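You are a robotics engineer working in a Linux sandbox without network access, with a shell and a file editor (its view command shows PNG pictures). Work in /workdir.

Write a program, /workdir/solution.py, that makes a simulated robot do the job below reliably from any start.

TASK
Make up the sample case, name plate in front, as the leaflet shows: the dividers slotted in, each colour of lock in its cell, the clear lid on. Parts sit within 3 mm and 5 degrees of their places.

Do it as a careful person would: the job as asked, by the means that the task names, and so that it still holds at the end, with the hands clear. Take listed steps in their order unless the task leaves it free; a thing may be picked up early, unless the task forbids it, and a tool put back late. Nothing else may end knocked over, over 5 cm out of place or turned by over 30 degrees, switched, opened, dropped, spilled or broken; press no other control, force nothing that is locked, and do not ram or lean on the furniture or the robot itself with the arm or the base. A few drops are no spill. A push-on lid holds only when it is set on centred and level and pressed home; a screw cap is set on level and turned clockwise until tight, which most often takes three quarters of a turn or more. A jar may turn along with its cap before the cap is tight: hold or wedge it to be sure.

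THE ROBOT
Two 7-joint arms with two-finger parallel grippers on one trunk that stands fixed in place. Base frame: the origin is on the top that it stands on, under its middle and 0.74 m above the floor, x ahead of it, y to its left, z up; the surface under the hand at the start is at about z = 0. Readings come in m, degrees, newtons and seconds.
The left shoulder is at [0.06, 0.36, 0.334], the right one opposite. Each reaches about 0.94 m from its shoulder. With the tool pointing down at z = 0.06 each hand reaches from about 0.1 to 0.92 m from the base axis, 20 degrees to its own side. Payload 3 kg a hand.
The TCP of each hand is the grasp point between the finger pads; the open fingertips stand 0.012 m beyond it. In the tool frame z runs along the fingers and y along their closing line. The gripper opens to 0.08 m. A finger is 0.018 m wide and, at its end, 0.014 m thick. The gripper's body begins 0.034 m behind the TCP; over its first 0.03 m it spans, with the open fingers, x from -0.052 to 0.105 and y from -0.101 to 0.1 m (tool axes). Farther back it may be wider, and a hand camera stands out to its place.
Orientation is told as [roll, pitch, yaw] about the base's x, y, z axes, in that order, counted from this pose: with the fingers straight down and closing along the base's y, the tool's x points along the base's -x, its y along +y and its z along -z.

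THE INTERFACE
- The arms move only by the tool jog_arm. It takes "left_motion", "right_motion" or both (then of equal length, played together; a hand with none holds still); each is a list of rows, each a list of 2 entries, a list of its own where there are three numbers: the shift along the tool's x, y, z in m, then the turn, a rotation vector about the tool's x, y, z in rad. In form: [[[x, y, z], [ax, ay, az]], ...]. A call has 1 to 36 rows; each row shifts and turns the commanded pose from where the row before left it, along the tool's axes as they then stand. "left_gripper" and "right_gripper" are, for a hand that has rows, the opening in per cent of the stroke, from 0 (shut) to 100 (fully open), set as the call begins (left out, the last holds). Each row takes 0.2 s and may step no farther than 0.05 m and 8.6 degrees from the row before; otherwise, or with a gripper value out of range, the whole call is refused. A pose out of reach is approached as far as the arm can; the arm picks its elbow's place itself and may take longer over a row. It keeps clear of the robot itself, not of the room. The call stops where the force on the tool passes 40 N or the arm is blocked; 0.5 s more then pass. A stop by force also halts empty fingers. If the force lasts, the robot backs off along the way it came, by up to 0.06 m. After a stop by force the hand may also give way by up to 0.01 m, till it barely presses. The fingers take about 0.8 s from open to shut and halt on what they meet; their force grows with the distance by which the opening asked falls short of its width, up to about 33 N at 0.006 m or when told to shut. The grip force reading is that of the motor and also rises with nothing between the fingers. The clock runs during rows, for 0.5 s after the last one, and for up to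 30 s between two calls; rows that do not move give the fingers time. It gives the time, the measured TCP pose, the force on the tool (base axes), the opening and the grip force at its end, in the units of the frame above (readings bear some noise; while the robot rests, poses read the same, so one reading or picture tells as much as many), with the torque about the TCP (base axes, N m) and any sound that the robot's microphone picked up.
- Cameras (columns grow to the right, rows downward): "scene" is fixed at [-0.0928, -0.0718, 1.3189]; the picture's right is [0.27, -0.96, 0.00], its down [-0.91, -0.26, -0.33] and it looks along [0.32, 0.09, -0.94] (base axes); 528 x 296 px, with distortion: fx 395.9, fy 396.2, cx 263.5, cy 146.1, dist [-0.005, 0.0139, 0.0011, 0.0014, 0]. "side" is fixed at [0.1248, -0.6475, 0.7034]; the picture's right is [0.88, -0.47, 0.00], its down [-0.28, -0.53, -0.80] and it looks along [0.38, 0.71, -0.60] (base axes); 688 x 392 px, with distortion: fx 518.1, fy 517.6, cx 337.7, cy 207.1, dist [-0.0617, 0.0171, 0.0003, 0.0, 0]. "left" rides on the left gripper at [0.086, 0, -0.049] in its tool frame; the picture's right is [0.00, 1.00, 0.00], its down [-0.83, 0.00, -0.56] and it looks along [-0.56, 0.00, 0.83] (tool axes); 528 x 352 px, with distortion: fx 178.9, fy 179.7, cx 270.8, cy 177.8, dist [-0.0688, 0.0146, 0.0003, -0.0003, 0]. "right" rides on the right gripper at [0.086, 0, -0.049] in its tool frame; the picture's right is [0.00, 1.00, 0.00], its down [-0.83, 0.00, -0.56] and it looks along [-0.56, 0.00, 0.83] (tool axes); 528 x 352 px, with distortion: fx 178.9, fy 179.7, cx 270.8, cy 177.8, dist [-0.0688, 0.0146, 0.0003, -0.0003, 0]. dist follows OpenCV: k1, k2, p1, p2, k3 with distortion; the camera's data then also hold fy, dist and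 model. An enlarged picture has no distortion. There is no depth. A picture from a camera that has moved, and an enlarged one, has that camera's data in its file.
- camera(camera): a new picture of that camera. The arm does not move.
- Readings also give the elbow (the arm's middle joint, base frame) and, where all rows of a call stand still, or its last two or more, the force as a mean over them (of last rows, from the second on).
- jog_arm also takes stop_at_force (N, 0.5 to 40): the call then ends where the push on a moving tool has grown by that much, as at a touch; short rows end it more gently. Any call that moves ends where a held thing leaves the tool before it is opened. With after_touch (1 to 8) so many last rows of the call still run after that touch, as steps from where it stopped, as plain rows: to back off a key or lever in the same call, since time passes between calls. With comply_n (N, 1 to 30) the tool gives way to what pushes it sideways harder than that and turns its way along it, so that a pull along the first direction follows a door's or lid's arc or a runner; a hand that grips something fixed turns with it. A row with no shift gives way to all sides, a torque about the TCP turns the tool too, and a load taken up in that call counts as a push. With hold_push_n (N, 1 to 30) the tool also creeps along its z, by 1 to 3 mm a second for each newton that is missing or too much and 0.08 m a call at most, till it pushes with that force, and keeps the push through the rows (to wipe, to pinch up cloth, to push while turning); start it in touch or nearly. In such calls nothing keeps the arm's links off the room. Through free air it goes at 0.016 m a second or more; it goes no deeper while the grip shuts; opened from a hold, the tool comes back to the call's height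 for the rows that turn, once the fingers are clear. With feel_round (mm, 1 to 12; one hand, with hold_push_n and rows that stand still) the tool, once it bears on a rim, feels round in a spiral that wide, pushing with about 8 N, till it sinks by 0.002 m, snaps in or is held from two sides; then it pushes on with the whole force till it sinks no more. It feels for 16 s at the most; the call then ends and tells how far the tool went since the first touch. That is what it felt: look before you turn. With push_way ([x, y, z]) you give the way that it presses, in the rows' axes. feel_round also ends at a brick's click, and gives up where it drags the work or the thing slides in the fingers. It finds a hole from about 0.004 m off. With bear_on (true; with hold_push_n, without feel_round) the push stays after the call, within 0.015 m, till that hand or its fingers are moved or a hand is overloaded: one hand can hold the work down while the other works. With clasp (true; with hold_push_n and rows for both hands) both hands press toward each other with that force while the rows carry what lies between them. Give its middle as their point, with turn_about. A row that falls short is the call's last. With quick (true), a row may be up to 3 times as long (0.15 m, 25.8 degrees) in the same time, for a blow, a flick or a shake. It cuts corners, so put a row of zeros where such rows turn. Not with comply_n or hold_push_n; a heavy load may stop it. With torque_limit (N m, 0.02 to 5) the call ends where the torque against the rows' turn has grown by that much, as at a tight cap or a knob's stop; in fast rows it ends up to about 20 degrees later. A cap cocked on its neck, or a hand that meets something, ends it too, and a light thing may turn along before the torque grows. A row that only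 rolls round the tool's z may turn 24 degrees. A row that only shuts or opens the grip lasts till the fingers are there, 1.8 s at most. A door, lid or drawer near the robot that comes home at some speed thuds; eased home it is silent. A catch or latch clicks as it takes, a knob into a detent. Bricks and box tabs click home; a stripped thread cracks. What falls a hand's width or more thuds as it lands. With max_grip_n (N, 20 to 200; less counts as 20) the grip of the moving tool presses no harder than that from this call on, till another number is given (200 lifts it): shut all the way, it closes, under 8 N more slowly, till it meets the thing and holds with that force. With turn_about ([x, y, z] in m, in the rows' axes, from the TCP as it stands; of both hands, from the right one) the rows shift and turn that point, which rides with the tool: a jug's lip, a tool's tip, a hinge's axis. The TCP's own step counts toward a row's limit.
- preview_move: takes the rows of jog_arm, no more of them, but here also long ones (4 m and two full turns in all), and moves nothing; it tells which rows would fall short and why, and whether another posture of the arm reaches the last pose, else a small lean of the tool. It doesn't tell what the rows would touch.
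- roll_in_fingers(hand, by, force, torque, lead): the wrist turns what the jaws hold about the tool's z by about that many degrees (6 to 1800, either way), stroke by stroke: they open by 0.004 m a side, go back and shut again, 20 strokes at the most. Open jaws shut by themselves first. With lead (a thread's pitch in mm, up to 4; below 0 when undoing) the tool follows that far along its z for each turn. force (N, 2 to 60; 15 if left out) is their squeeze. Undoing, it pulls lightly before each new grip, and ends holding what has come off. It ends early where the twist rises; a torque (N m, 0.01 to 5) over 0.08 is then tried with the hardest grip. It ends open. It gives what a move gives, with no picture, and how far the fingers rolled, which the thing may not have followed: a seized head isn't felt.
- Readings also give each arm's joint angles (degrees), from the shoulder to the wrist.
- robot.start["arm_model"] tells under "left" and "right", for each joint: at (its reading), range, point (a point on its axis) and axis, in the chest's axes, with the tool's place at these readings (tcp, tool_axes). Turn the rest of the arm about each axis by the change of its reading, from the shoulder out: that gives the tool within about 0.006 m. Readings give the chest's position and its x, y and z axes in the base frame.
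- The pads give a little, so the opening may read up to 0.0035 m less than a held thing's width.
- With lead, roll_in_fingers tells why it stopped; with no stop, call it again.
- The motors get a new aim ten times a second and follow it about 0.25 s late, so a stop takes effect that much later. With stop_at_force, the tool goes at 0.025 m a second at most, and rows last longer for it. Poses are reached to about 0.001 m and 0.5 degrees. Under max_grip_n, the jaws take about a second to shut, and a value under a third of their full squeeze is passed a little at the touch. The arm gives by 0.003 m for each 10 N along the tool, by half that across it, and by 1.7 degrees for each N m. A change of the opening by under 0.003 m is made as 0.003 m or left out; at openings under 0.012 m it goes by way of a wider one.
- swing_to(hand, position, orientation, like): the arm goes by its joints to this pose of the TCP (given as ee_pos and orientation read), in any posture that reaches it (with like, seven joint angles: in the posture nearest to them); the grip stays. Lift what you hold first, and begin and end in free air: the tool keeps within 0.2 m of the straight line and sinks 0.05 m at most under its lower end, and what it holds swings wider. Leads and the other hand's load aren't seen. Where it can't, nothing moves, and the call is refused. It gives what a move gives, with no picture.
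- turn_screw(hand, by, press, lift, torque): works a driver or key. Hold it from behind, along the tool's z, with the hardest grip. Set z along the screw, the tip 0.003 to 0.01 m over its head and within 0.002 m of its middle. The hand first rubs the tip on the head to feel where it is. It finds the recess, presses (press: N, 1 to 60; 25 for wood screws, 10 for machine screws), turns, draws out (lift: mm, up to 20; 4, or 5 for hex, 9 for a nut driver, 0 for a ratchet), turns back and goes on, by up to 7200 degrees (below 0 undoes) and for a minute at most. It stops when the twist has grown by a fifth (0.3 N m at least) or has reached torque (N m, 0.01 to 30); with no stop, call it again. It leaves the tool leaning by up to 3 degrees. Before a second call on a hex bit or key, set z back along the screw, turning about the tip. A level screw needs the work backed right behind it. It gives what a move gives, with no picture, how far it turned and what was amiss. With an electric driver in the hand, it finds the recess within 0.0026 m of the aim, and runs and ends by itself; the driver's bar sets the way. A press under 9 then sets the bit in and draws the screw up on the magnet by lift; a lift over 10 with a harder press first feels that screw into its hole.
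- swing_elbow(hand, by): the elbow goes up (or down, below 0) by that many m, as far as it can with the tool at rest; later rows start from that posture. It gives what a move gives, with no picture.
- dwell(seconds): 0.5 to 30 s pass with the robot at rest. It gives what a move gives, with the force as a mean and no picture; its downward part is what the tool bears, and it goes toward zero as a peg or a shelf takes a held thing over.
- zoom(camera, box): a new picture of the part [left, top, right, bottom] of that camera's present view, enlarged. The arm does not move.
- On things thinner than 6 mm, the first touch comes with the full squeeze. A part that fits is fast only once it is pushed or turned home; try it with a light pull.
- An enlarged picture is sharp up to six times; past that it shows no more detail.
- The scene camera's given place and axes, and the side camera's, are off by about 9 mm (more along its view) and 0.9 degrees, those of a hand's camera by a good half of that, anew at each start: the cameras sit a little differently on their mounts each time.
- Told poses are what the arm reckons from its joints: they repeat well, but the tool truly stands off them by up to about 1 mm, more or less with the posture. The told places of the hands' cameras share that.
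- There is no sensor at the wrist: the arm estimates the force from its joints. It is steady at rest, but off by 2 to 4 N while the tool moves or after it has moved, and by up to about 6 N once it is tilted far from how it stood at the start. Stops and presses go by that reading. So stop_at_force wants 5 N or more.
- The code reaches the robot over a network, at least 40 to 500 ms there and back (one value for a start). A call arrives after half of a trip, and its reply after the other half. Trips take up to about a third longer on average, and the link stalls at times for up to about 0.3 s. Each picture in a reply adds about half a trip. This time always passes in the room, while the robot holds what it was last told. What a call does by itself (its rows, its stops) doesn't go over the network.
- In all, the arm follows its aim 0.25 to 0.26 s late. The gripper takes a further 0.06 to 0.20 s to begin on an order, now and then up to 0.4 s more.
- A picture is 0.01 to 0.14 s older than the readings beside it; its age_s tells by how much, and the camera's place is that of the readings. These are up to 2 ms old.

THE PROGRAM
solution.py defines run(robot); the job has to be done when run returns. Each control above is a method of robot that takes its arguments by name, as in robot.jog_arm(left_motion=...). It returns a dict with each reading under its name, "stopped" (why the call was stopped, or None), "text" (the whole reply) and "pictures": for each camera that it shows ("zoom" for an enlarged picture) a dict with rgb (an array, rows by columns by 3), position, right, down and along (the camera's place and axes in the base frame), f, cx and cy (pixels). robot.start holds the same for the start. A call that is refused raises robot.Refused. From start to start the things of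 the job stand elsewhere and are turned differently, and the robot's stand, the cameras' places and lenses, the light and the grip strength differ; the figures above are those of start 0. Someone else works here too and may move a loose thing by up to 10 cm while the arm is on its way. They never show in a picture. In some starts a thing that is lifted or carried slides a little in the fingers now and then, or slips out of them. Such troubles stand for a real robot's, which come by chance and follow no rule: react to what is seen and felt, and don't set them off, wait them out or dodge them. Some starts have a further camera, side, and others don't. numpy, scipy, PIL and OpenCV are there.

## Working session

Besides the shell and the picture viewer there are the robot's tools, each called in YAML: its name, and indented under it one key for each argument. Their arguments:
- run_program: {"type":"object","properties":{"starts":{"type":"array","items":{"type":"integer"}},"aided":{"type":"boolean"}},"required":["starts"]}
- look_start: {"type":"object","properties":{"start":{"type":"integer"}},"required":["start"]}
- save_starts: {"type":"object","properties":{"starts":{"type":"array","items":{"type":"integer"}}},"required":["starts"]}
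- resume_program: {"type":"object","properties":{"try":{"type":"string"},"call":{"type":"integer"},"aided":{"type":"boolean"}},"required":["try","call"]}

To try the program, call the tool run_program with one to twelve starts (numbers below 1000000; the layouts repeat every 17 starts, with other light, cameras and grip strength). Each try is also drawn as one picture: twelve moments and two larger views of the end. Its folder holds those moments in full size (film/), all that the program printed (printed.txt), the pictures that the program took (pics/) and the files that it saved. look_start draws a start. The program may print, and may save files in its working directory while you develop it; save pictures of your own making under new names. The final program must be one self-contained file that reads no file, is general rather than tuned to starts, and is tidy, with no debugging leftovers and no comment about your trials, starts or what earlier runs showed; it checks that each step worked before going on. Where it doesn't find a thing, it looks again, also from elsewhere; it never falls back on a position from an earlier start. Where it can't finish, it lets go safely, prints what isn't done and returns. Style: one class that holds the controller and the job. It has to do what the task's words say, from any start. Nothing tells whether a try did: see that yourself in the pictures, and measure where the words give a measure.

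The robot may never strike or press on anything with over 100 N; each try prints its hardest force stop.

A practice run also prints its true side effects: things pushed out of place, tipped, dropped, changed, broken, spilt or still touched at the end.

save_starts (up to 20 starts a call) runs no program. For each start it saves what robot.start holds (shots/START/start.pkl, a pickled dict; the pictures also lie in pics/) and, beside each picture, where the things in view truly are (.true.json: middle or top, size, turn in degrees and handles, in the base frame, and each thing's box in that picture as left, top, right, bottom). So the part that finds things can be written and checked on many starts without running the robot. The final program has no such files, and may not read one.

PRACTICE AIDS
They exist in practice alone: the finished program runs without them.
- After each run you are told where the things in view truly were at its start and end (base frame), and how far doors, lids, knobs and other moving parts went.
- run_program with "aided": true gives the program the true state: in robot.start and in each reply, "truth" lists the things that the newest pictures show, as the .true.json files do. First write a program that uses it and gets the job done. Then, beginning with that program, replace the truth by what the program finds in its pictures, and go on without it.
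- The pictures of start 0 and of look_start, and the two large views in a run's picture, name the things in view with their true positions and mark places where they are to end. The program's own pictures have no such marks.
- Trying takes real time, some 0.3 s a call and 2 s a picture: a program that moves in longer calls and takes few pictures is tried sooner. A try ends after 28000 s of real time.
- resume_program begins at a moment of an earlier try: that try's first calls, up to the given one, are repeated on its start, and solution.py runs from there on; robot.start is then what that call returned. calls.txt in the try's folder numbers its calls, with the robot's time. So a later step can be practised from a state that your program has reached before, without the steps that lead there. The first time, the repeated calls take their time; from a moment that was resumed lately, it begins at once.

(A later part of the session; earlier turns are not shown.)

View /workdir/v/a.png

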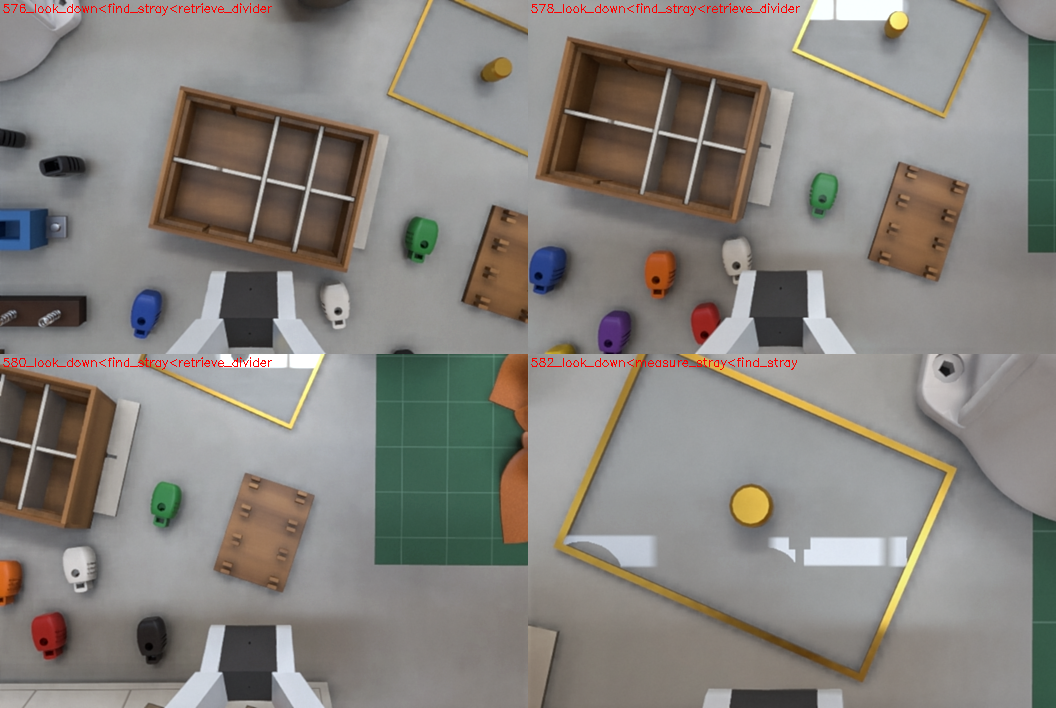

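```bash
cd /workdir && ls && cat build.sh && ./build.sh && wc -l solution.py && awk 'length>100' solution.py | head; python3 -m pyflakes solution.py 2>&1 | head
```

```text
__pycache__
base.py
build.sh
e1.py
e2.py
e3.py
e4.py
e5.py
e6.py
e7.py
e8.py
ed.py
exp1.py
fit0.py
fit1.py
fit2.py
good_035.py
keep.py
lg.sh
mont.py
off.py
pc.py
pics
res.sh
runs
shots
solution.py
src
start0
t1.py
t10.py
t11.py
t12.py
t13.py
t14.py
t15.py
t16.py
t17.py
t18.py
t19.py
t2.py
t3.py
t4.py
t40.py
t41.py
t42.py
t43.py
t44.py
t45.py
t46.py
t47.py
t48.py
t5.py
t6.py
t7.py
t8.py
t9.py
util.py
v
#!/bin/sh
cd /workdir/src && cat head.py const.py geom.py vision.py find.py job.py $1 > ../solution.py && cd .. && python3 -m py_compile solution.py && wc -l solution.py
1691 solution.py
1691 solution.py
python3.13: No module named pyflakes
```

```bash
cd /workdir && cat src/head.py src/const.py src/geom.py src/vision.py
```

```text
"""Makes up the sample case: dividers slotted in, each lock in its cell, the lid on.

Lengths are in metres, angles in degrees, poses are 4 x 4 matrices in the base frame.
A hand's frame has the TCP at its origin, z up the fingers, y along their closing
line and x away from the hand's camera. A thing's frame has its origin in the middle
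of its underside. Its x points away from the name plate (case, lid), along the strip
(divider), toward the long divider (rack) or toward the plunger (lock).
"""
import itertools
from contextlib import suppress
from functools import partial
from types import SimpleNamespace

import cv2
import numpy as np
from scipy.ndimage import gaussian_filter1d, maximum_filter1d
from scipy.optimize import least_squares
from scipy.spatial.transform import Rotation

inv, norm = np.linalg.inv, np.linalg.norm

# The robot.
SIDE = {"left": 1, "right": -1}
OTHER = {"left": "right", "right": "left"}
SHOULDER = np.array([0.06, 0.36])
WRIST_MIDDLE = -45.0
TO_TOOL = np.array([-1.0, 1.0, -1.0])
CAMERA = np.array([[0, 0.82659, 0.5628, -0.086], [1, 0, 0, 0],
                   [0, 0.5628, -0.82659, 0.049], [0, 0, 0, 1]])
STROKE, EMPTY, FINGERTIP = 0.08, 0.0009, 0.012

# The parts, as half sizes and heights.
CASE, RIM, LINING = (0.070, 0.098), (0.066, 0.094), (0.060, 0.088)
CASE_TOP, LEDGE, FLOOR = 0.038, 0.031, 0.006
SLOT_PITCH, ROW_OFFSET = 0.04475, 0.03075
LONG, SHORT, STRIP, STRIP_TOP = 0.0915, 0.0635, 0.0015, 0.024
RACK, RACK_TOP = (0.056, 0.040), 0.005
LID, LID_FRAME, LID_TOP, PANE_TOP, KNOB_TOP = (0.063, 0.091), 0.004, 0.0042, 0.0032, 0.023
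LOCK_TOP, LOCK_SIDE_TOP, LOCK_MIDDLE = 0.0184, 0.028, -0.0045
LOCK_FOOTPRINT = [[(-0.0236, -0.013, -1), (0.0236, 0.013, 1)]]
LOCK_X = np.array([-23.6, -22.1, -20.1, -16.6, -11.6, -5.6, 0.4, 6.4, 12.4]) / 1000
LOCK_HALF_WIDTH = np.array([7.9, 10.1, 11.7, 13.2, 14.3, 14.8, 14.5, 13.4, 11.3]) / 1000
LOCK_HALF_HEIGHT = np.array([6.5, 8.0, 8.7, 9.1, 9.2, 9.2, 9.2, 9.0, 8.2]) / 1000

RACK_SLOTS = (-0.048, -0.016, 0.016, 0.048)
HUES = {"red": 0, "orange": 21, "yellow": 47, "green": 133, "blue": 225, "purple": 267}

# What the leaflet shows, as seen from the name plate: the back row, then the front row.
PLAN = ("red", "orange", "yellow", "green", "blue", "purple", "white", "black")

# The leaflets lean back behind the parts, and a wall stands behind them.
LEAFLET_SLOPE, LEAFLET_DEPTH = 0.53, 0.17

# How the hands work.
HAND_OUTLINE = np.array([(x, side * y, z) for side in (1, -1) for x, y, z in (
    (0.046, 0.012, 0.034), (0.012, 0.096, 0.034), (-0.012, 0.096, 0.034), (-0.105, 0.03, 0.034),
    (0.03, 0.055, 0.034), (-0.06, 0.05, 0.034), (0.009, 0.033, -FINGERTIP),
    (0.06, 0.04, 0.11), (0.06, 0.04, 0.2), (0.05, 0.05, 0.3), (-0.05, 0.05, 0.3))])
CRUISE, LID_CRUISE, HOVER, PRESS = 0.075, 0.13, 0.056, 0.0025
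READY, PARKED = (0.54, -55, 0.13), (0.38, 30, 0.34)
MEETING, HANDS_APART = (0.43, 0.0, 0.28), 0.104
LOOKOUTS = ((0.39, -0.06), (0.39, 0.2), (0.28, 0.08), (0.28, -0.15), (0.3, 0.33), (0.39, -0.3))


# ---------------------------------------------------------------- geometry

def frame(x=0.0, y=0.0, z=0.0, yaw=0.0, pitch=0.0, roll=0.0):
    pose = np.eye(4)
    pose[:3, :3] = Rotation.from_euler("xyz", [roll, pitch, yaw], degrees=True).as_matrix()
    pose[:3, 3] = x, y, z
    return pose


def place(pose, points):
    return np.asarray(points, float) @ pose[:3, :3].T + pose[:3, 3]


def wrap(angle, period=360.0):
    return (angle + period / 2) % period - period / 2


def yaw_of(pose):
    return np.degrees(np.arctan2(pose[1, 0], pose[0, 0]))


def tilt_of(pose):
    return np.degrees(np.arccos(np.clip(pose[2, 2], -1, 1)))


def level(pose, z=0.0):
    return frame(pose[0, 3], pose[1, 3], z, yaw_of(pose))


def raised(pose, dz):
    return frame(z=dz) @ pose


def apart(a, b):
    """The distance and the angle between two poses."""
    turn = Rotation.from_matrix(a[:3, :3].T @ b[:3, :3])
    return norm(a[:3, 3] - b[:3, 3]), np.degrees(turn.magnitude())


def near(a, b, distance, angle=180):
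    return bool(np.all(np.less_equal(apart(a, b), (distance, angle))))


def straight(a, b, step):
    """Poses that lead from a to b in a straight line."""
    distance, angle = apart(a, b)
    count = int(max(distance / step, angle / min(8.0, step * 800))) + 1
    turn = Rotation.from_matrix(a[:3, :3].T @ b[:3, :3]).as_rotvec()
    poses = []
    for share in np.arange(1, count + 1) / count:
        pose = np.eye(4)
        pose[:3, :3] = a[:3, :3] @ Rotation.from_rotvec(turn * share).as_matrix()
        pose[:3, 3] = a[:3, 3] + share * (b[:3, 3] - a[:3, 3])
        poses.append(pose)
    return poses


def polar(hand, pose):
    """Radius and bearing from the shoulder, height, wrist turn, pitch and roll."""
    dx, dy = pose[:2, 3] - SHOULDER * [1, SIDE[hand]]
    bearing = np.degrees(np.arctan2(dy, dx))
    roll, pitch, yaw = Rotation.from_matrix(pose[:3, :3]).as_euler("xyz", degrees=True)
    wrist = wrap(SIDE[hand] * (yaw - bearing) - WRIST_MIDDLE) + WRIST_MIDDLE
    return np.array([np.hypot(dx, dy), bearing, pose[2, 3], wrist, pitch, roll])


def from_polar(hand, radius, bearing, z, wrist, pitch, roll):
    x, y = SHOULDER * [1, SIDE[hand]] + frame(yaw=bearing)[:2, 0] * radius
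    return frame(x, y, z, bearing + SIDE[hand] * wrist, pitch, roll)



def resting_pose(hand, rest):
    radius, outward, z = rest
    return from_polar(hand, radius, SIDE[hand] * outward, z, 0, 0, 0)

# ---------------------------------------------------------------- pictures

def project(view, points):
    local = place(inv(view.eye), points)
    return local[..., :2] / np.maximum(local[..., 2:], 1e-3) * view.f + view.centre


def sample(image, pixels, outside=None):
    border = cv2.BORDER_REPLICATE if outside is None else cv2.BORDER_CONSTANT
    return cv2.remap(image, pixels.astype(np.float32), None, cv2.INTER_LINEAR,
                     borderMode=border, borderValue=outside or 0)


def ramp(value, zero, one):
    return np.clip((value - zero) / (one - zero), 0, 1).astype(np.float32)


def table_colour(rgb):
    """The colour of the grey table, which fills much of a wide picture."""
    pixels = cv2.blur(rgb, (5, 5))[::3, ::3].reshape(-1, 3)
    colour = np.median(pixels, 0)
    for limit in (0.25, 0.12, 0.06):
        shade = pixels / colour
        tint = np.ptp(shade, axis=1) / (shade.max(1) + 1e-3) + (shade.max(1) < 0.5)
        colour = np.median(pixels[tint <= max(limit, np.quantile(tint, 0.1))], 0)
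    return colour


def hsv(rgb):
    return cv2.split(cv2.cvtColor(cv2.GaussianBlur(rgb, (0, 0), 0.8), cv2.COLOR_RGB2HSV))


def hidden(points, eye, boxes):
    """Which points the boxes (lowest and highest corner) hide from the eye."""
    boxes = np.asarray(boxes, float)
    ray = (eye - points + 1e-12)[:, None]
    a = (boxes[:, 0] + 2e-4 - points[:, None]) / ray
    b = (boxes[:, 1] - 2e-4 - points[:, None]) / ray
    enter, leave = np.minimum(a, b).max(2), np.maximum(a, b).min(2)
    return ((enter < leave) & (leave > 0) & (enter < 1)).any(1)


def hand_boxes(opening):
    """The fingertips, the fingers above them and the gripper's body."""
    boxes = [[(-0.026, -0.102, 0.036), (0.052, 0.102, 0.13)]]
    for x, inner, outer, low, high in ((0.0095, 0, 0.0147, -FINGERTIP, 0.007),
                                       (0.0105, 0.008, 0.022, 0.007, 0.016),
                                       (0.011, 0.012, 0.036, 0.016, 0.036)):
        for side in (1, -1):
            y = sorted(side * (opening / 2 + np.array([inner, outer])))
            boxes.append([(-x, y[0], low), (x, y[1], high)])
    return np.array(boxes)


def in_sight(view, points):
    """Which points lie in the picture and behind none of the view's screens."""
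    pixels = project(view, points)
    seen = ((pixels > 3) & (pixels < np.array(view.rgb.shape[1::-1]) - 4)).all(1)
    for pose, boxes in view.screens:
        seen &= ~hidden(place(inv(pose), points), place(inv(pose), view.eye[:3, 3]), boxes)
    return seen


# ---------------------------------------------------------------- edge models
# A model gives, for an eye in the thing's frame, rows of a point and the edge's way there.

def stroke(corners, spacing=0.005, closed=False):
    corners = np.asarray(corners, float)
    ends = np.roll(corners, -1, 0)
    rows = []
    for a, b in zip(corners, ends if closed else ends[:-1]):
        count = max(1, round(norm(b - a) / spacing))
        shares = (np.arange(count)[:, None] + 0.5) / count
        rows.append(np.c_[a + shares * (b - a), np.tile((b - a) / norm(b - a), (count, 1))])
    return np.vstack(rows)


def rectangle(half, z, spacing=0.005):
    x, y = half
    return stroke([(x, -y, z), (x, y, z), (-x, y, z), (-x, -y, z)], spacing, True)


def circle(x, radius, z, count):
    turn = np.linspace(0, 2 * np.pi, count, endpoint=False)
    cos, sin = np.cos(turn), np.sin(turn)
    return np.c_[x + radius * cos, radius * sin, 0 * turn + z, -sin, cos, 0 * turn]


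def reverse(rows):
    return rows * [1, 1, 1, -1, -1, -1]


def carried(model, pose):
    """The model of a thing that has this pose in another frame."""
    def rows(eye):
        points, ways = np.hsplit(model(place(inv(pose), eye)), 2)
        return np.c_[place(pose, points), ways @ pose[:3, :3].T]

    return rows


def case_walls():
    (x, y), boxes = CASE, []
    for (a, b), top in ((RIM, CASE_TOP), (LINING, LEDGE)):
        boxes += [[(-x, -y, 0), (x, -b, top)], [(-x, b, 0), (x, y, top)],
                  [(-x, -y, 0), (-a, y, top)], [(a, -y, 0), (x, y, top)]]
    return boxes


def case_outline(eye):
    corners = itertools.product((-CASE[0], CASE[0]), (-CASE[1], CASE[1]), (0, CASE_TOP))
    return outline(np.array(list(corners)), eye, 0.005)


def case_model(eye):
    rows = np.vstack([rectangle(CASE, CASE_TOP, 0.005), rectangle(RIM, CASE_TOP, 0.008),
                      rectangle(LINING, LEDGE, 0.008), rectangle(CASE, 0.0005, 0.008)])
    return rows[~hidden(rows[:, :3], eye, case_walls())]


def lid_model(eye):
    """Both borders of the brass frame."""
    inner = reverse(rectangle(np.subtract(LID, LID_FRAME), LID_TOP))
    return np.vstack([rectangle(LID, LID_TOP), inner])


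def divider_top(half, notched):
    """The bright upper face of a divider, but for a border that a narrow side face blurs."""
    cuts = [k * SLOT_PITCH + side for k in (-1, 0, 1) for side in (-0.0033, 0.0033)]
    ends = [-half] + (cuts if notched else []) + [half]
    rows, z = [], STRIP_TOP
    for a, b in zip(ends[::2], ends[1::2]):
        rows += [stroke([(a, -STRIP, z), (b, -STRIP, z)], 0.003),
                 stroke([(b, STRIP, z), (a, STRIP, z)], 0.003),
                 stroke([(b, -0.0005, z), (b, 0.0005, z)], 0.0002 if b == half else 0.001),
                 stroke([(a, 0.0005, z), (a, -0.0005, z)], 0.0002 if a == -half else 0.001)]
    rows = np.vstack(rows)

    def model(eye):
        slant = np.cross(eye - rows[:, :3], rows[:, 3:])[:, 2] / (eye[2] - z)
        return rows[(slant < 0.008) | (slant > 0.15) | (rows[:, 3] == 0)]

    return model


def divider_outline(half):
    corners = np.array(list(itertools.product((-half, half), (-STRIP, STRIP), (0, STRIP_TOP))))
    return lambda eye: outline(corners, eye, 0.001)


def outline(corners, eye, spacing):
    """The outline of a convex body."""
    ahead = (corners.mean(0) - eye) / norm(corners.mean(0) - eye)
    across = np.linalg.svd(ahead[None])[2][1]
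    flat = (corners - eye) @ np.c_[across, np.cross(across, ahead)]
    flat /= ((corners - eye) @ ahead)[:, None]
    flat *= norm(corners.mean(0) - eye)
    order = cv2.convexHull((flat * 1000).astype(np.float32), returnPoints=False)[:, 0]
    order = np.r_[order, order[0]]
    length = np.r_[0, np.cumsum(norm(np.diff(flat[order], axis=0), axis=1))]
    at = np.arange(spacing / 2, length[-1], spacing)
    ways = np.diff(corners[order], axis=0)[np.searchsorted(length, at) - 1]
    points = [np.interp(at, length, column) for column in corners[order].T]
    return np.c_[np.transpose(points), ways / norm(ways, axis=1)[:, None]]


# How a divider lies on its face, and how a lock stands on its side.
LYING = frame(0, STRIP_TOP / 2, STRIP, roll=90)
ON_SIDE = frame(0, LOCK_TOP / 2, LOCK_SIDE_TOP / 2, roll=90)


def lock_body(points):
    """Below 1 for points inside the lock's rounded body."""
    x, y, z = np.moveaxis(points, -1, 0)
    width = np.interp(x, LOCK_X, LOCK_HALF_WIDTH, 1e-6, 1e-6)
    height = np.interp(x, LOCK_X, LOCK_HALF_HEIGHT, 1e-6, 1e-6)
    return abs(y / width) ** 3.5 + abs((z - 0.009) / height) ** 3.5


def lock_corners():
    """Corners of the lock's body and of its plunger."""
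    turn = np.linspace(0, 2 * np.pi, 28, endpoint=False)[:, None]
    up = np.sign(np.sin(turn)) * abs(np.sin(turn)) ** (2 / 3.5)
    out = np.sign(np.cos(turn)) * (1 - abs(up) ** 3.5) ** (1 / 3.5)
    body = np.dstack([LOCK_X + 0 * turn, LOCK_HALF_WIDTH * out, 0.009 + LOCK_HALF_HEIGHT * up])
    plunger = [(x, side * y, 0.009 + 0.0052 * z) for side in (1, -1) for z in (-1, 1)
               for x, y in ((0.01, 0.0068), (0.021, 0.0068), (0.023, 0.0055), (0.0237, 0.001))]
    return body.reshape(-1, 3), np.array(plunger)


def lock_model(eye):
    """The outlines of the lock's body and plunger, the plunger's window and the cord hole."""
    body, plunger = lock_corners()
    rim = outline(body, eye, 0.0012)
    rim = rim[~hidden(rim[:, :3] * 2 - eye, eye, [[plunger.min(0), plunger.max(0)]])]
    window = reverse(rectangle((0.0025, 0.0044), 0.0142, 0.002)) + [0.0175, 0, 0, 0, 0, 0]
    nose = np.vstack([outline(plunger, eye, 0.0012), window])
    rays = (eye - nose[:, :3]) / norm(eye - nose[:, :3], axis=1)[:, None]
    passed = nose[:, None, :3] + rays[:, None] * np.linspace(-0.04, 0.04, 81)[:, None]
    hole = reverse(circle(0.003, 0.0045, 0.018, 20))
    return np.vstack([rim, nose[lock_body(passed).min(1) > 1], hole])


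# ---------------------------------------------------------------- fitting models to pictures
# A change of pose is a shift along and a turn about the thing's own x, y and z.

def changed(pose, change):
    step = np.eye(4)
    step[:3, :3] = Rotation.from_rotvec(change[3:], degrees=True).as_matrix()
    step[:3, 3] = change[:3]
    return pose @ step


def drawn(view, model, pose):
    """The model's points in sight, their pixels, normals and motion per change of pose."""
    rows = model(place(inv(pose), view.eye[:3, 3]))
    rows = rows[in_sight(view, place(pose, rows[:, :3]))]
    points = rows[:, :3]
    pixels = project(view, place(pose, points))
    ways = project(view, place(pose, points + 1e-4 * rows[:, 3:])) - pixels
    normals = np.c_[ways[:, 1], -ways[:, 0]] / (norm(ways, axis=1)[:, None] + 1e-12)
    motion = [(project(view, place(changed(pose, change), points)) - pixels) / change.sum()
              for change in np.diag([1e-5] * 3 + [1e-2] * 3)]
    return points, pixels, normals, np.stack(motion, -1)


def pixels_per_mm(view, pose):
    return view.f / max(place(inv(view.eye), pose[:3, 3])[2], 0.03) / 1000


def nearest_edges(view, pixels, normals, reach, shade=None):
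    """How far along each normal the picture has an edge, and whether it has one.

    With a shade (a picture of one channel), only edges at which that rises count.
    """
    steps = np.arange(-reach - 3, reach + 3.01, 0.5)
    lines = pixels[:, None] + steps[:, None] * normals[:, None]
    along = normals[:, None, ::-1] * [1, -1]
    image = view.rgb if shade is None else shade
    profile = np.mean([sample(image, lines + k * along) for k in range(-2, 3)], 0)
    slope = 2 * gaussian_filter1d(profile, 1.6, axis=1, order=1)
    if shade is None:
        slope = np.sqrt((slope ** 2).mean(2)) / (profile.mean((1, 2))[:, None] + 0.15)
    peak = (slope == maximum_filter1d(slope, 3, axis=1)) & (abs(steps) <= reach) & (slope > 0.012)
    merit = peak * np.minimum(slope, 0.15) * np.exp(-(steps / reach) ** 2)
    row, best = np.arange(len(pixels)), np.clip(merit.argmax(1), 1, len(steps) - 2)
    a, b, c = (slope[row, best + k] for k in (-1, 0, 1))
    between = np.clip(0.25 * (a - c) / (a - 2 * b + c - 1e-9), -0.5, 0.5)
    return steps[best] + between, merit.max(1) > 0


def sweep(view, model, pose, spread, shade=None):
    """The pose within the spread at which the model lies best on the picture's edges."""
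    _, pixels, normals, motion = drawn(view, model, pose)
    if len(pixels) < 12:
        return pose
    blur = max(0.8, 0.45 * pixels_per_mm(view, pose))
    image = cv2.GaussianBlur(np.log(view.rgb + 0.15) if shade is None else shade, (0, 0), blur)
    gx, gy = (cv2.Sobel(image, -1, k, 1 - k, ksize=1) * blur for k in (1, 0))
    nx, ny = normals.T
    if shade is None:
        field = np.dstack([(gx * gx).mean(2), (gx * gy).mean(2), (gy * gy).mean(2)])
        weights = np.float32(np.c_[nx * nx, 2 * nx * ny, ny * ny])
    else:
        field, weights = np.dstack([gx, gy]), np.float32(normals)
    speeds = np.quantile(abs(np.einsum("ni,nik->nk", normals, motion)), 0.97, axis=0)
    counts = np.asarray(spread) * speeds / (1.8 * blur)
    while np.prod(2 * np.round(counts) + 1) > 60000:
        counts *= 0.95
    axes = [np.linspace(-s, s, 2 * n + 1) if n else [0] for s, n in zip(spread, map(round, counts))]
    changes = np.array(list(itertools.product(*axes)), np.float32)
    scores = []
    for part in np.array_split(changes, len(changes) // 4000 + 1):
        moved = np.float32(pixels) + np.tensordot(part, np.float32(motion), (1, 2))
        slope = np.maximum(np.einsum("cni,ni->cn", sample(field, moved, 0), weights), 0)
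        slope = np.sqrt(slope) if shade is None else slope
        scores.append((slope / (slope + 0.12)).mean(1))
    return changed(pose, changes[np.concatenate(scores).argmax()].astype(float))


def fit(view, model, pose, spread, shade=None, loose=0):
    """The model's pose in the picture, and the share of its edges found there.

    The pose is sought within the spread; loose adds freedom for the fine fit alone.
    """
    pose = sweep(view, model, pose, spread, shade)
    scale = pixels_per_mm(view, pose)
    stiffness = 1 / (np.add(spread, loose) + 1e-7) ** 2
    close, total, share = max(0.7 if shade is None else 1.1, 0.35 * scale), np.zeros(6), 0.0
    for reach in (1.5, 1.5, 1.2, 1.0, 0.8, 0.8, 0.8):
        _, pixels, normals, motion = drawn(view, model, pose)
        if len(pixels) < 12:
            return pose, 0.0
        offsets, found = nearest_edges(view, pixels, normals, max(2.0, reach * scale), shade)
        slopes = np.einsum("ni,nik->nk", normals, motion)
        change = np.zeros(6)
        for _ in range(4):
            weights = found / (close ** 2 / 2 + (offsets - slopes @ change) ** 2)
            change = np.linalg.solve(slopes.T * weights @ slopes + np.diag(stiffness),
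                                     slopes.T * weights @ offsets - stiffness * total)
        pose, total = changed(pose, change), total + change
        share = np.mean(found & (abs(offsets - slopes @ change) < close))
    return pose, share


def on_table(shift, turn, height=0.0):
    """The spread of a thing that stays level."""
    return np.array([shift, shift, height, 0, 0, turn])


def solve_mount(views, poses):
    """The camera's mount and the case's pose that explain all views, and the worst misfit."""
    marks = np.array([(x * CASE[0], y * CASE[1], CASE_TOP) for x in (1, -1) for y in (1, -1)])
    seen = [project(view, place(pose, marks)) for view, pose in zip(views, poses)]

    def unpack(values):
        return (changed(CAMERA, values[:6] * ([0.001] * 3 + [1] * 3)),
                level(poses[0]) @ frame(*values[6:8] / 1000, yaw=values[8]))

    def misfit(values):
        mount, case = unpack(values)
        tried = [SimpleNamespace(eye=v.hand @ mount, f=v.f, centre=v.centre) for v in views]
        errors = [project(v, place(case, marks)) - pixels for v, pixels in zip(tried, seen)]
        return np.r_[np.ravel(errors), values[:6] * ([0.02] * 3 + [1.0] * 3)]

    result = least_squares(misfit, np.zeros(9))
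    return *unpack(result.x), abs(result.fun[:-6]).max()
```

```bash
cd /workdir && cat src/find.py
```

```text
# ---------------------------------------------------------------- finding things
# A shade tells for each pixel, from 0 to 1, how much it looks like some material.

def wood(view, deep=0.3):
    hue, saturation, _ = hsv(view.rgb)
    return ramp(abs(wrap(hue - 28)), 30, 20) * ramp(saturation, 0.1, deep)


def brass(view):
    hue, saturation, _ = hsv(view.rgb)
    return ramp(hue, 30, 35) * ramp(hue, 70, 62) * ramp(saturation, 0.1, 0.4)


def pale(view):
    return np.log(view.rgb.min(2) + 0.15)


def dye(view, colour):
    hue, saturation, value = hsv(view.rgb)
    if colour == "black":
        return ramp(value, 0.7, 0.5) * ramp(saturation, 0.3, 0.2)
    if colour == "white":
        size = int(pixels_per_mm(view, level(view.hand)) * 36) + 1
        ground = cv2.morphologyEx(value, cv2.MORPH_OPEN, np.ones((size, size)))
        return ramp(value / np.maximum(ground, 0.85), 1.1, 1.3) * ramp(saturation, 0.2, 0.12)
    depth = (0.45, 0.7) if colour == "orange" else (0.12, 0.28)
    return ramp(abs(wrap(hue - HUES[colour])), 14, 8) * ramp(saturation * value, *depth)


def plan_view(view, image, around, reach, z, grain):
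    """The image as seen from above at the height z, and the place of each of its pixels."""
    steps = np.arange(-round(reach / grain), round(reach / grain) + 1) * grain
    x, y = np.meshgrid(around[0] + steps, around[1] + steps, indexing="ij")
    points = np.dstack([x, y, 0 * x + z])
    seen = in_sight(view, points.reshape(-1, 3)).reshape(x.shape)
    return sample(image, project(view, points), 0) * seen, points


def scan(view, shade, z, pattern, yaws, grain=0.002, area=None):
    """Scores and poses of the best matches of a pattern of rectangles (sign, x, half sizes)."""
    around, reach = area or view.area
    radius = max(np.hypot(abs(x) + a, b) for _, x, a, b in pattern)
    plan, points = plan_view(view, shade, around, reach + radius, z, grain)
    grid = plan_view(view, shade, (0, 0), radius, 0, grain)[1]
    scores = []
    for yaw in yaws:
        u, v, _ = np.moveaxis(place(frame(yaw=-yaw), grid), -1, 0)
        kernel = 0 * u
        for sign, x, a, b in pattern:
            cover = ramp(np.minimum(a - abs(u - x), b - abs(v)), -grain / 2, grain / 2)
            kernel += cover * (sign - kernel)
        kernel /= np.where(kernel > 0, kernel[kernel > 0].sum(), -kernel[kernel < 0].sum())
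        scores.append(cv2.filter2D(plan, -1, np.float32(kernel)))
    turns = np.asarray(yaws)[np.argmax(scores, 0)]
    scores = np.max(scores, 0) * (abs(points[..., :2] - around[:2]).max(2) <= reach)
    matches = []
    while len(matches) < 8 and scores.max() > 0.2:
        best = np.unravel_index(scores.argmax(), scores.shape)
        matches.append((scores[best], frame(*points[best][:2], yaw=turns[best])))
        scores[norm(points - points[best], axis=2) < 0.7 * radius] = 0
    return matches


def fit_case(view, pose, spread, loose=0):
    """The case's pose, and how well wood ends at the worse of its two pairs of sides."""
    pose = fit(view, case_outline, pose, spread, wood(view), loose)[0]
    pose = fit(view, case_model, pose, [0.002, 0.002, 0.004, 0, 0, 0], loose=spread + loose)[0]
    _, pixels, normals, motion = drawn(view, case_outline, pose)
    if len(pixels) < 12:
        return pose, 0.0
    step = normals * max(2.5, 2 * pixels_per_mm(view, pose))
    inside, outside = sample(wood(view, 0.7), np.array([pixels + step, pixels - step]))
    weights = np.einsum("ni,nik->nk", normals, motion)[:, :2] ** 2 + 1e-9
    weights /= weights.sum(1, keepdims=True)
    return pose, min((inside > 0.05 + 1.5 * outside) @ weights / np.maximum(weights.sum(0), 15))


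def fit_lid(view, pose, spread, loose=0, model=lid_model):
    pose = sweep(view, model, pose, spread, brass(view))
    yellowness = view.rgb[..., 1] - view.rgb[..., 2]
    return fit(view, model, pose, np.zeros(6), yellowness, np.add(spread, loose))


def fit_held_lid(view, held):
    """The lid's pose in the hand: its knob may swivel and slide between the pads."""
    model = carried(lid_model, held)
    first = best_of(fit_lid(view, view.hand @ frame(pitch=pitch), [0.004, 0, 0.004, 0, 0, 4],
                            [0, 0.0005, 0, 3, 3, 0], model) for pitch in range(-48, 49, 4))
    second = fit_lid(view, first[0], [0.003, 0, 0.003, 5, 2, 3], [0, 0.0005, 0, 0, 0, 0], model)
    pose, share = best_of([first, second])
    return inv(view.hand) @ pose @ held, share


def fit_lock_in_cell(view, goal):
    return best_of(fit(view, lock_model, goal @ frame(yaw=yaw), on_table(0.008, 10))
                   for yaw in (0, -18, 18))


def colour_patch(view, pose, half, colour):
    """The middle, in the pose's frame, of a broad patch of that colour in the case, or None."""
    red, _, blue = cv2.split(cv2.blur(view.rgb, (5, 5)))
    _, saturation, value = hsv(view.rgb)
    grey = (blue > 0.92 * red) & (saturation < 0.4) & ((value > 0.62) == (colour == "white"))
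    shade = dye(view, colour) if colour in HUES else np.float32(grey)
    plan, points = plan_view(view, shade, pose[:2, 3], norm(half), FLOOR + LOCK_TOP, 0.001)
    points = place(inv(pose), points)
    inside = (abs(points[..., :2]) < half).all(2)
    depth = cv2.distanceTransform(np.uint8((plan > 0.3) & inside), cv2.DIST_L2, 3)
    return points[depth > 0.7 * depth.max()].mean(0) if depth.max() > 6 else None


def fit_divider(view, half, pose, spread, loose=0):
    return fit(view, divider_top(half, half == LONG), pose, spread, pale(view), loose)


def divider_contrast(view, half, pose):
    """How many times paler the top of a divider at that pose is than what lies round it."""
    _, pixels, normals, _ = drawn(view, divider_outline(half), pose)
    around = pixels - normals * 3 * pixels_per_mm(view, pose)
    top = project(view, place(pose, np.linspace((-half, 0, STRIP_TOP), (half, 0, STRIP_TOP))))
    grey = view.rgb.min(2)
    return np.median(sample(grey, top[None])) / np.quantile(sample(grey, around[None]), 0.7)


def best_of(fits):
    return max(fits, key=lambda found: found[1], default=(None, 0.0))


def find_case(view, height):
    pattern = [(-1, 0, 0.086, 0.114), (1, 0, *CASE), (0.2, 0, 0.052, 0.080)]
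    matches = [match for yaws in (range(-45, 45, 3), range(45, 135, 3))
               for match in scan(view, wood(view), 0.025, pattern, yaws, 0.003)[:2]]
    return best_of(fit_case(view, pose, on_table(0.025, 8, height)) for _, pose in matches)


def find_lid(view):
    pattern = [(sign, 0, LID[0] + out, LID[1] + out)
               for sign, out in ((-1, 0.006), (1, 0.001), (-1, -0.005), (0, -0.01))]
    matches = scan(view, brass(view), LID_TOP, pattern, np.arange(-90, 90, 2))
    return best_of(fit_lid(view, pose, on_table(0.006, 3)) for _, pose in matches[:2])


def rack_slot(rack, x):
    return rack @ frame(x, 0, RACK_TOP, 90)


def find_rack(view):
    """The rack with the dividers in it (half length and pose), and how well these fit."""
    pattern = [(-1, 0, 0.070, 0.056), (1, 0, *RACK)]
    fits = []
    for _, rack in scan(view, wood(view), RACK_TOP, pattern, range(-90, 90, 3))[:3]:
        dividers, shares = [], [0.0]
        for x in RACK_SLOTS:
            for half in (LONG, SHORT):
                pose, share = fit_divider(view, half, rack_slot(rack, x), [0.02, 0.01, 0, 0, 0, 8])
                if share > 0.8:
                    dividers.append((half, pose))
                    shares.append(share)
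                    break
        fits.append(((rack, dividers), sum(shares)))
    return best_of(fits)


def pale_strips(view, half, breadth, heights, count):
    """Poses at which a pale strip of those half sizes shows, at any of the heights."""
    pattern = [(-1, 0, half + 0.008, breadth + 0.008), (1, 0, half, breadth)]
    shade = ramp(view.rgb.min(2), 0.9, 1.2)
    return [raised(pose, z) for z in heights
            for _, pose in scan(view, shade, z, pattern, range(0, 180, 2))[:count]]


def standing_dividers(view, half):
    """Poses and merits of what looks like a divider on its edge; its ends tell the height."""
    def model(eye):
        rows = divider_top(half, notched=False)(eye)
        return np.repeat(rows, np.where(abs(rows[:, 0]) == half, 4, 1), 0)

    return [fit(view, model, raised(top, -STRIP_TOP), on_table(0.008, 1.5, 0.014), pale(view))
            for top in pale_strips(view, half, STRIP, (0.03, 0.055), 8)]


def in_line(view, strip, other):
    """Whether the top of a divider shows, in that picture, along the top of another."""
    ends = project(view, patch(strip, (0.03, 0), STRIP_TOP))
    line = project(view, place(other, rectangle((LONG + 0.03, 0.001), STRIP_TOP, 0.002)[:, :3]))
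    return norm(ends[:, None] - line, axis=2).min(1).max() < 9 * pixels_per_mm(view, other)


def lying_dividers(view, half):
    """Poses and merits of what looks like a divider on its face; its notch tells the way up."""
    model, shade, fits = carried(divider_outline(half), LYING), pale(view), []
    slants = [frame(pitch=pitch, roll=roll) for pitch in (0, 12, -12) for roll in (0, 28, -28)]
    x, y = np.meshgrid(np.linspace(-0.008, 0.008, 33), np.linspace(0.003, 0.009, 7))
    notch = np.dstack([x, -y if half == LONG else y, 0 * x + 2 * STRIP])
    for guess in pale_strips(view, half, STRIP_TOP / 2, (0.005, 0.03), 3):
        pose, share = best_of(fit(view, model, guess @ slant, on_table(0.008, 1, 0.014), shade,
                                  [0, 0, 0, 6, 6, 1]) for slant in slants)
        for way in (pose, pose @ frame(yaw=180)):
            profile = sample(shade, project(view, place(way, notch))).mean(0)
            fits.append((way @ LYING, share * np.tanh((np.median(profile) - profile.min()) / 0.1)))
    return fits


def find_lock(view, colour):
    """The pose and the merit of what looks most like that lock, lying flat or on its side."""
    pattern = [(-1, 0, 0.031, 0.022), (1, -0.0055, 0.018, 0.011), (1, -0.004, 0.013, 0.014),
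               (1, 0.017, 0.0065, 0.0068)]
    shade, fits = dye(view, colour), []
    matches = scan(view, shade, 0.01, pattern, range(0, 360, 10))[:5]
    stances = (frame(), 1.0), (ON_SIDE, 0.85)
    for (score, pose), (stance, weight) in itertools.product(matches, stances):
        model = carried(lock_model, stance)
        guesses = [fit(view, model, pose @ turn, on_table(0.006, 14), shade)[0]
                   for turn in (frame(), frame(-0.006, yaw=180))]
        pose, share = best_of(fit(view, model, guess, on_table(0.002, 6)) for guess in guesses)
        fits.append((pose @ stance, weight * share * min(1.0, score / 0.55)))
    return best_of(fits)


def find_leaflet(*views):
    """The foot of the leaning leaflets: the nearest long, thin, dark line across the table."""
    pattern = [(-1, 0, 0.014, 0.16), (0, 0.004, 0.007, 0.16), (1, 0, 0.0015, 0.16)]
    matches = []
    for view in views:
        _, saturation, value = hsv(view.rgb)
        line = cv2.morphologyEx(np.log(value + 0.1), cv2.MORPH_BLACKHAT, np.ones((5, 5)))
        plain = cv2.erode(ramp(saturation, 0.25, 0.15) * ramp(value, 0.4, 0.5), np.ones((7, 7)))
        matches += scan(view, ramp(line, 0.01, 0.06) * plain, 0, pattern,
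                        np.arange(-12, 12.1, 0.75), area=(view.eye[:2, 3] + [0.2, 0], 0.22))
    best = max([score for score, _ in matches], default=0)
    return min([pose for score, pose in matches if score > max(0.35, 0.75 * best)],
               key=lambda pose: pose[0, 3], default=None)


def plate_seen(view, case):
    """How much brass shows in the middle of the wall that the pose takes for the front."""
    if place(inv(case), view.eye[:3, 3])[0] > -CASE[0] - 0.01:
        return 0.0
    y, z = np.meshgrid(np.linspace(-0.018, 0.018, 19), np.linspace(0.008, 0.03, 12))
    pixels = project(view, place(case, np.dstack([0 * y - CASE[0] - 0.001, y, z])))
    return float(sample(brass(view), pixels, 0).mean())


def things_round(view, lock):
    """Points on whatever stands near a lock, from a picture taken straight above it."""
    _, saturation, value = hsv(view.rgb)
    taken = (saturation > 0.3) | (value < 0.5) | (dye(view, "white") > 0.6)
    plan, points = plan_view(view, np.float32(taken), lock[:2, 3], 0.085, 0.009, 0.001)
    x, y, _ = np.moveaxis(place(inv(lock), points), -1, 0)
    taken = np.uint8((plan > 0.5) & ((abs(x) > 0.027) | (abs(y) > 0.0175)))
    taken = cv2.morphologyEx(taken, cv2.MORPH_OPEN, np.ones((3, 3)))
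    border = taken > cv2.erode(taken, np.ones((3, 3)))
    return np.vstack([points[border][::2], points[::6, ::6][taken[::6, ::6] > 0]]) + [0, 0, 0.006]
```

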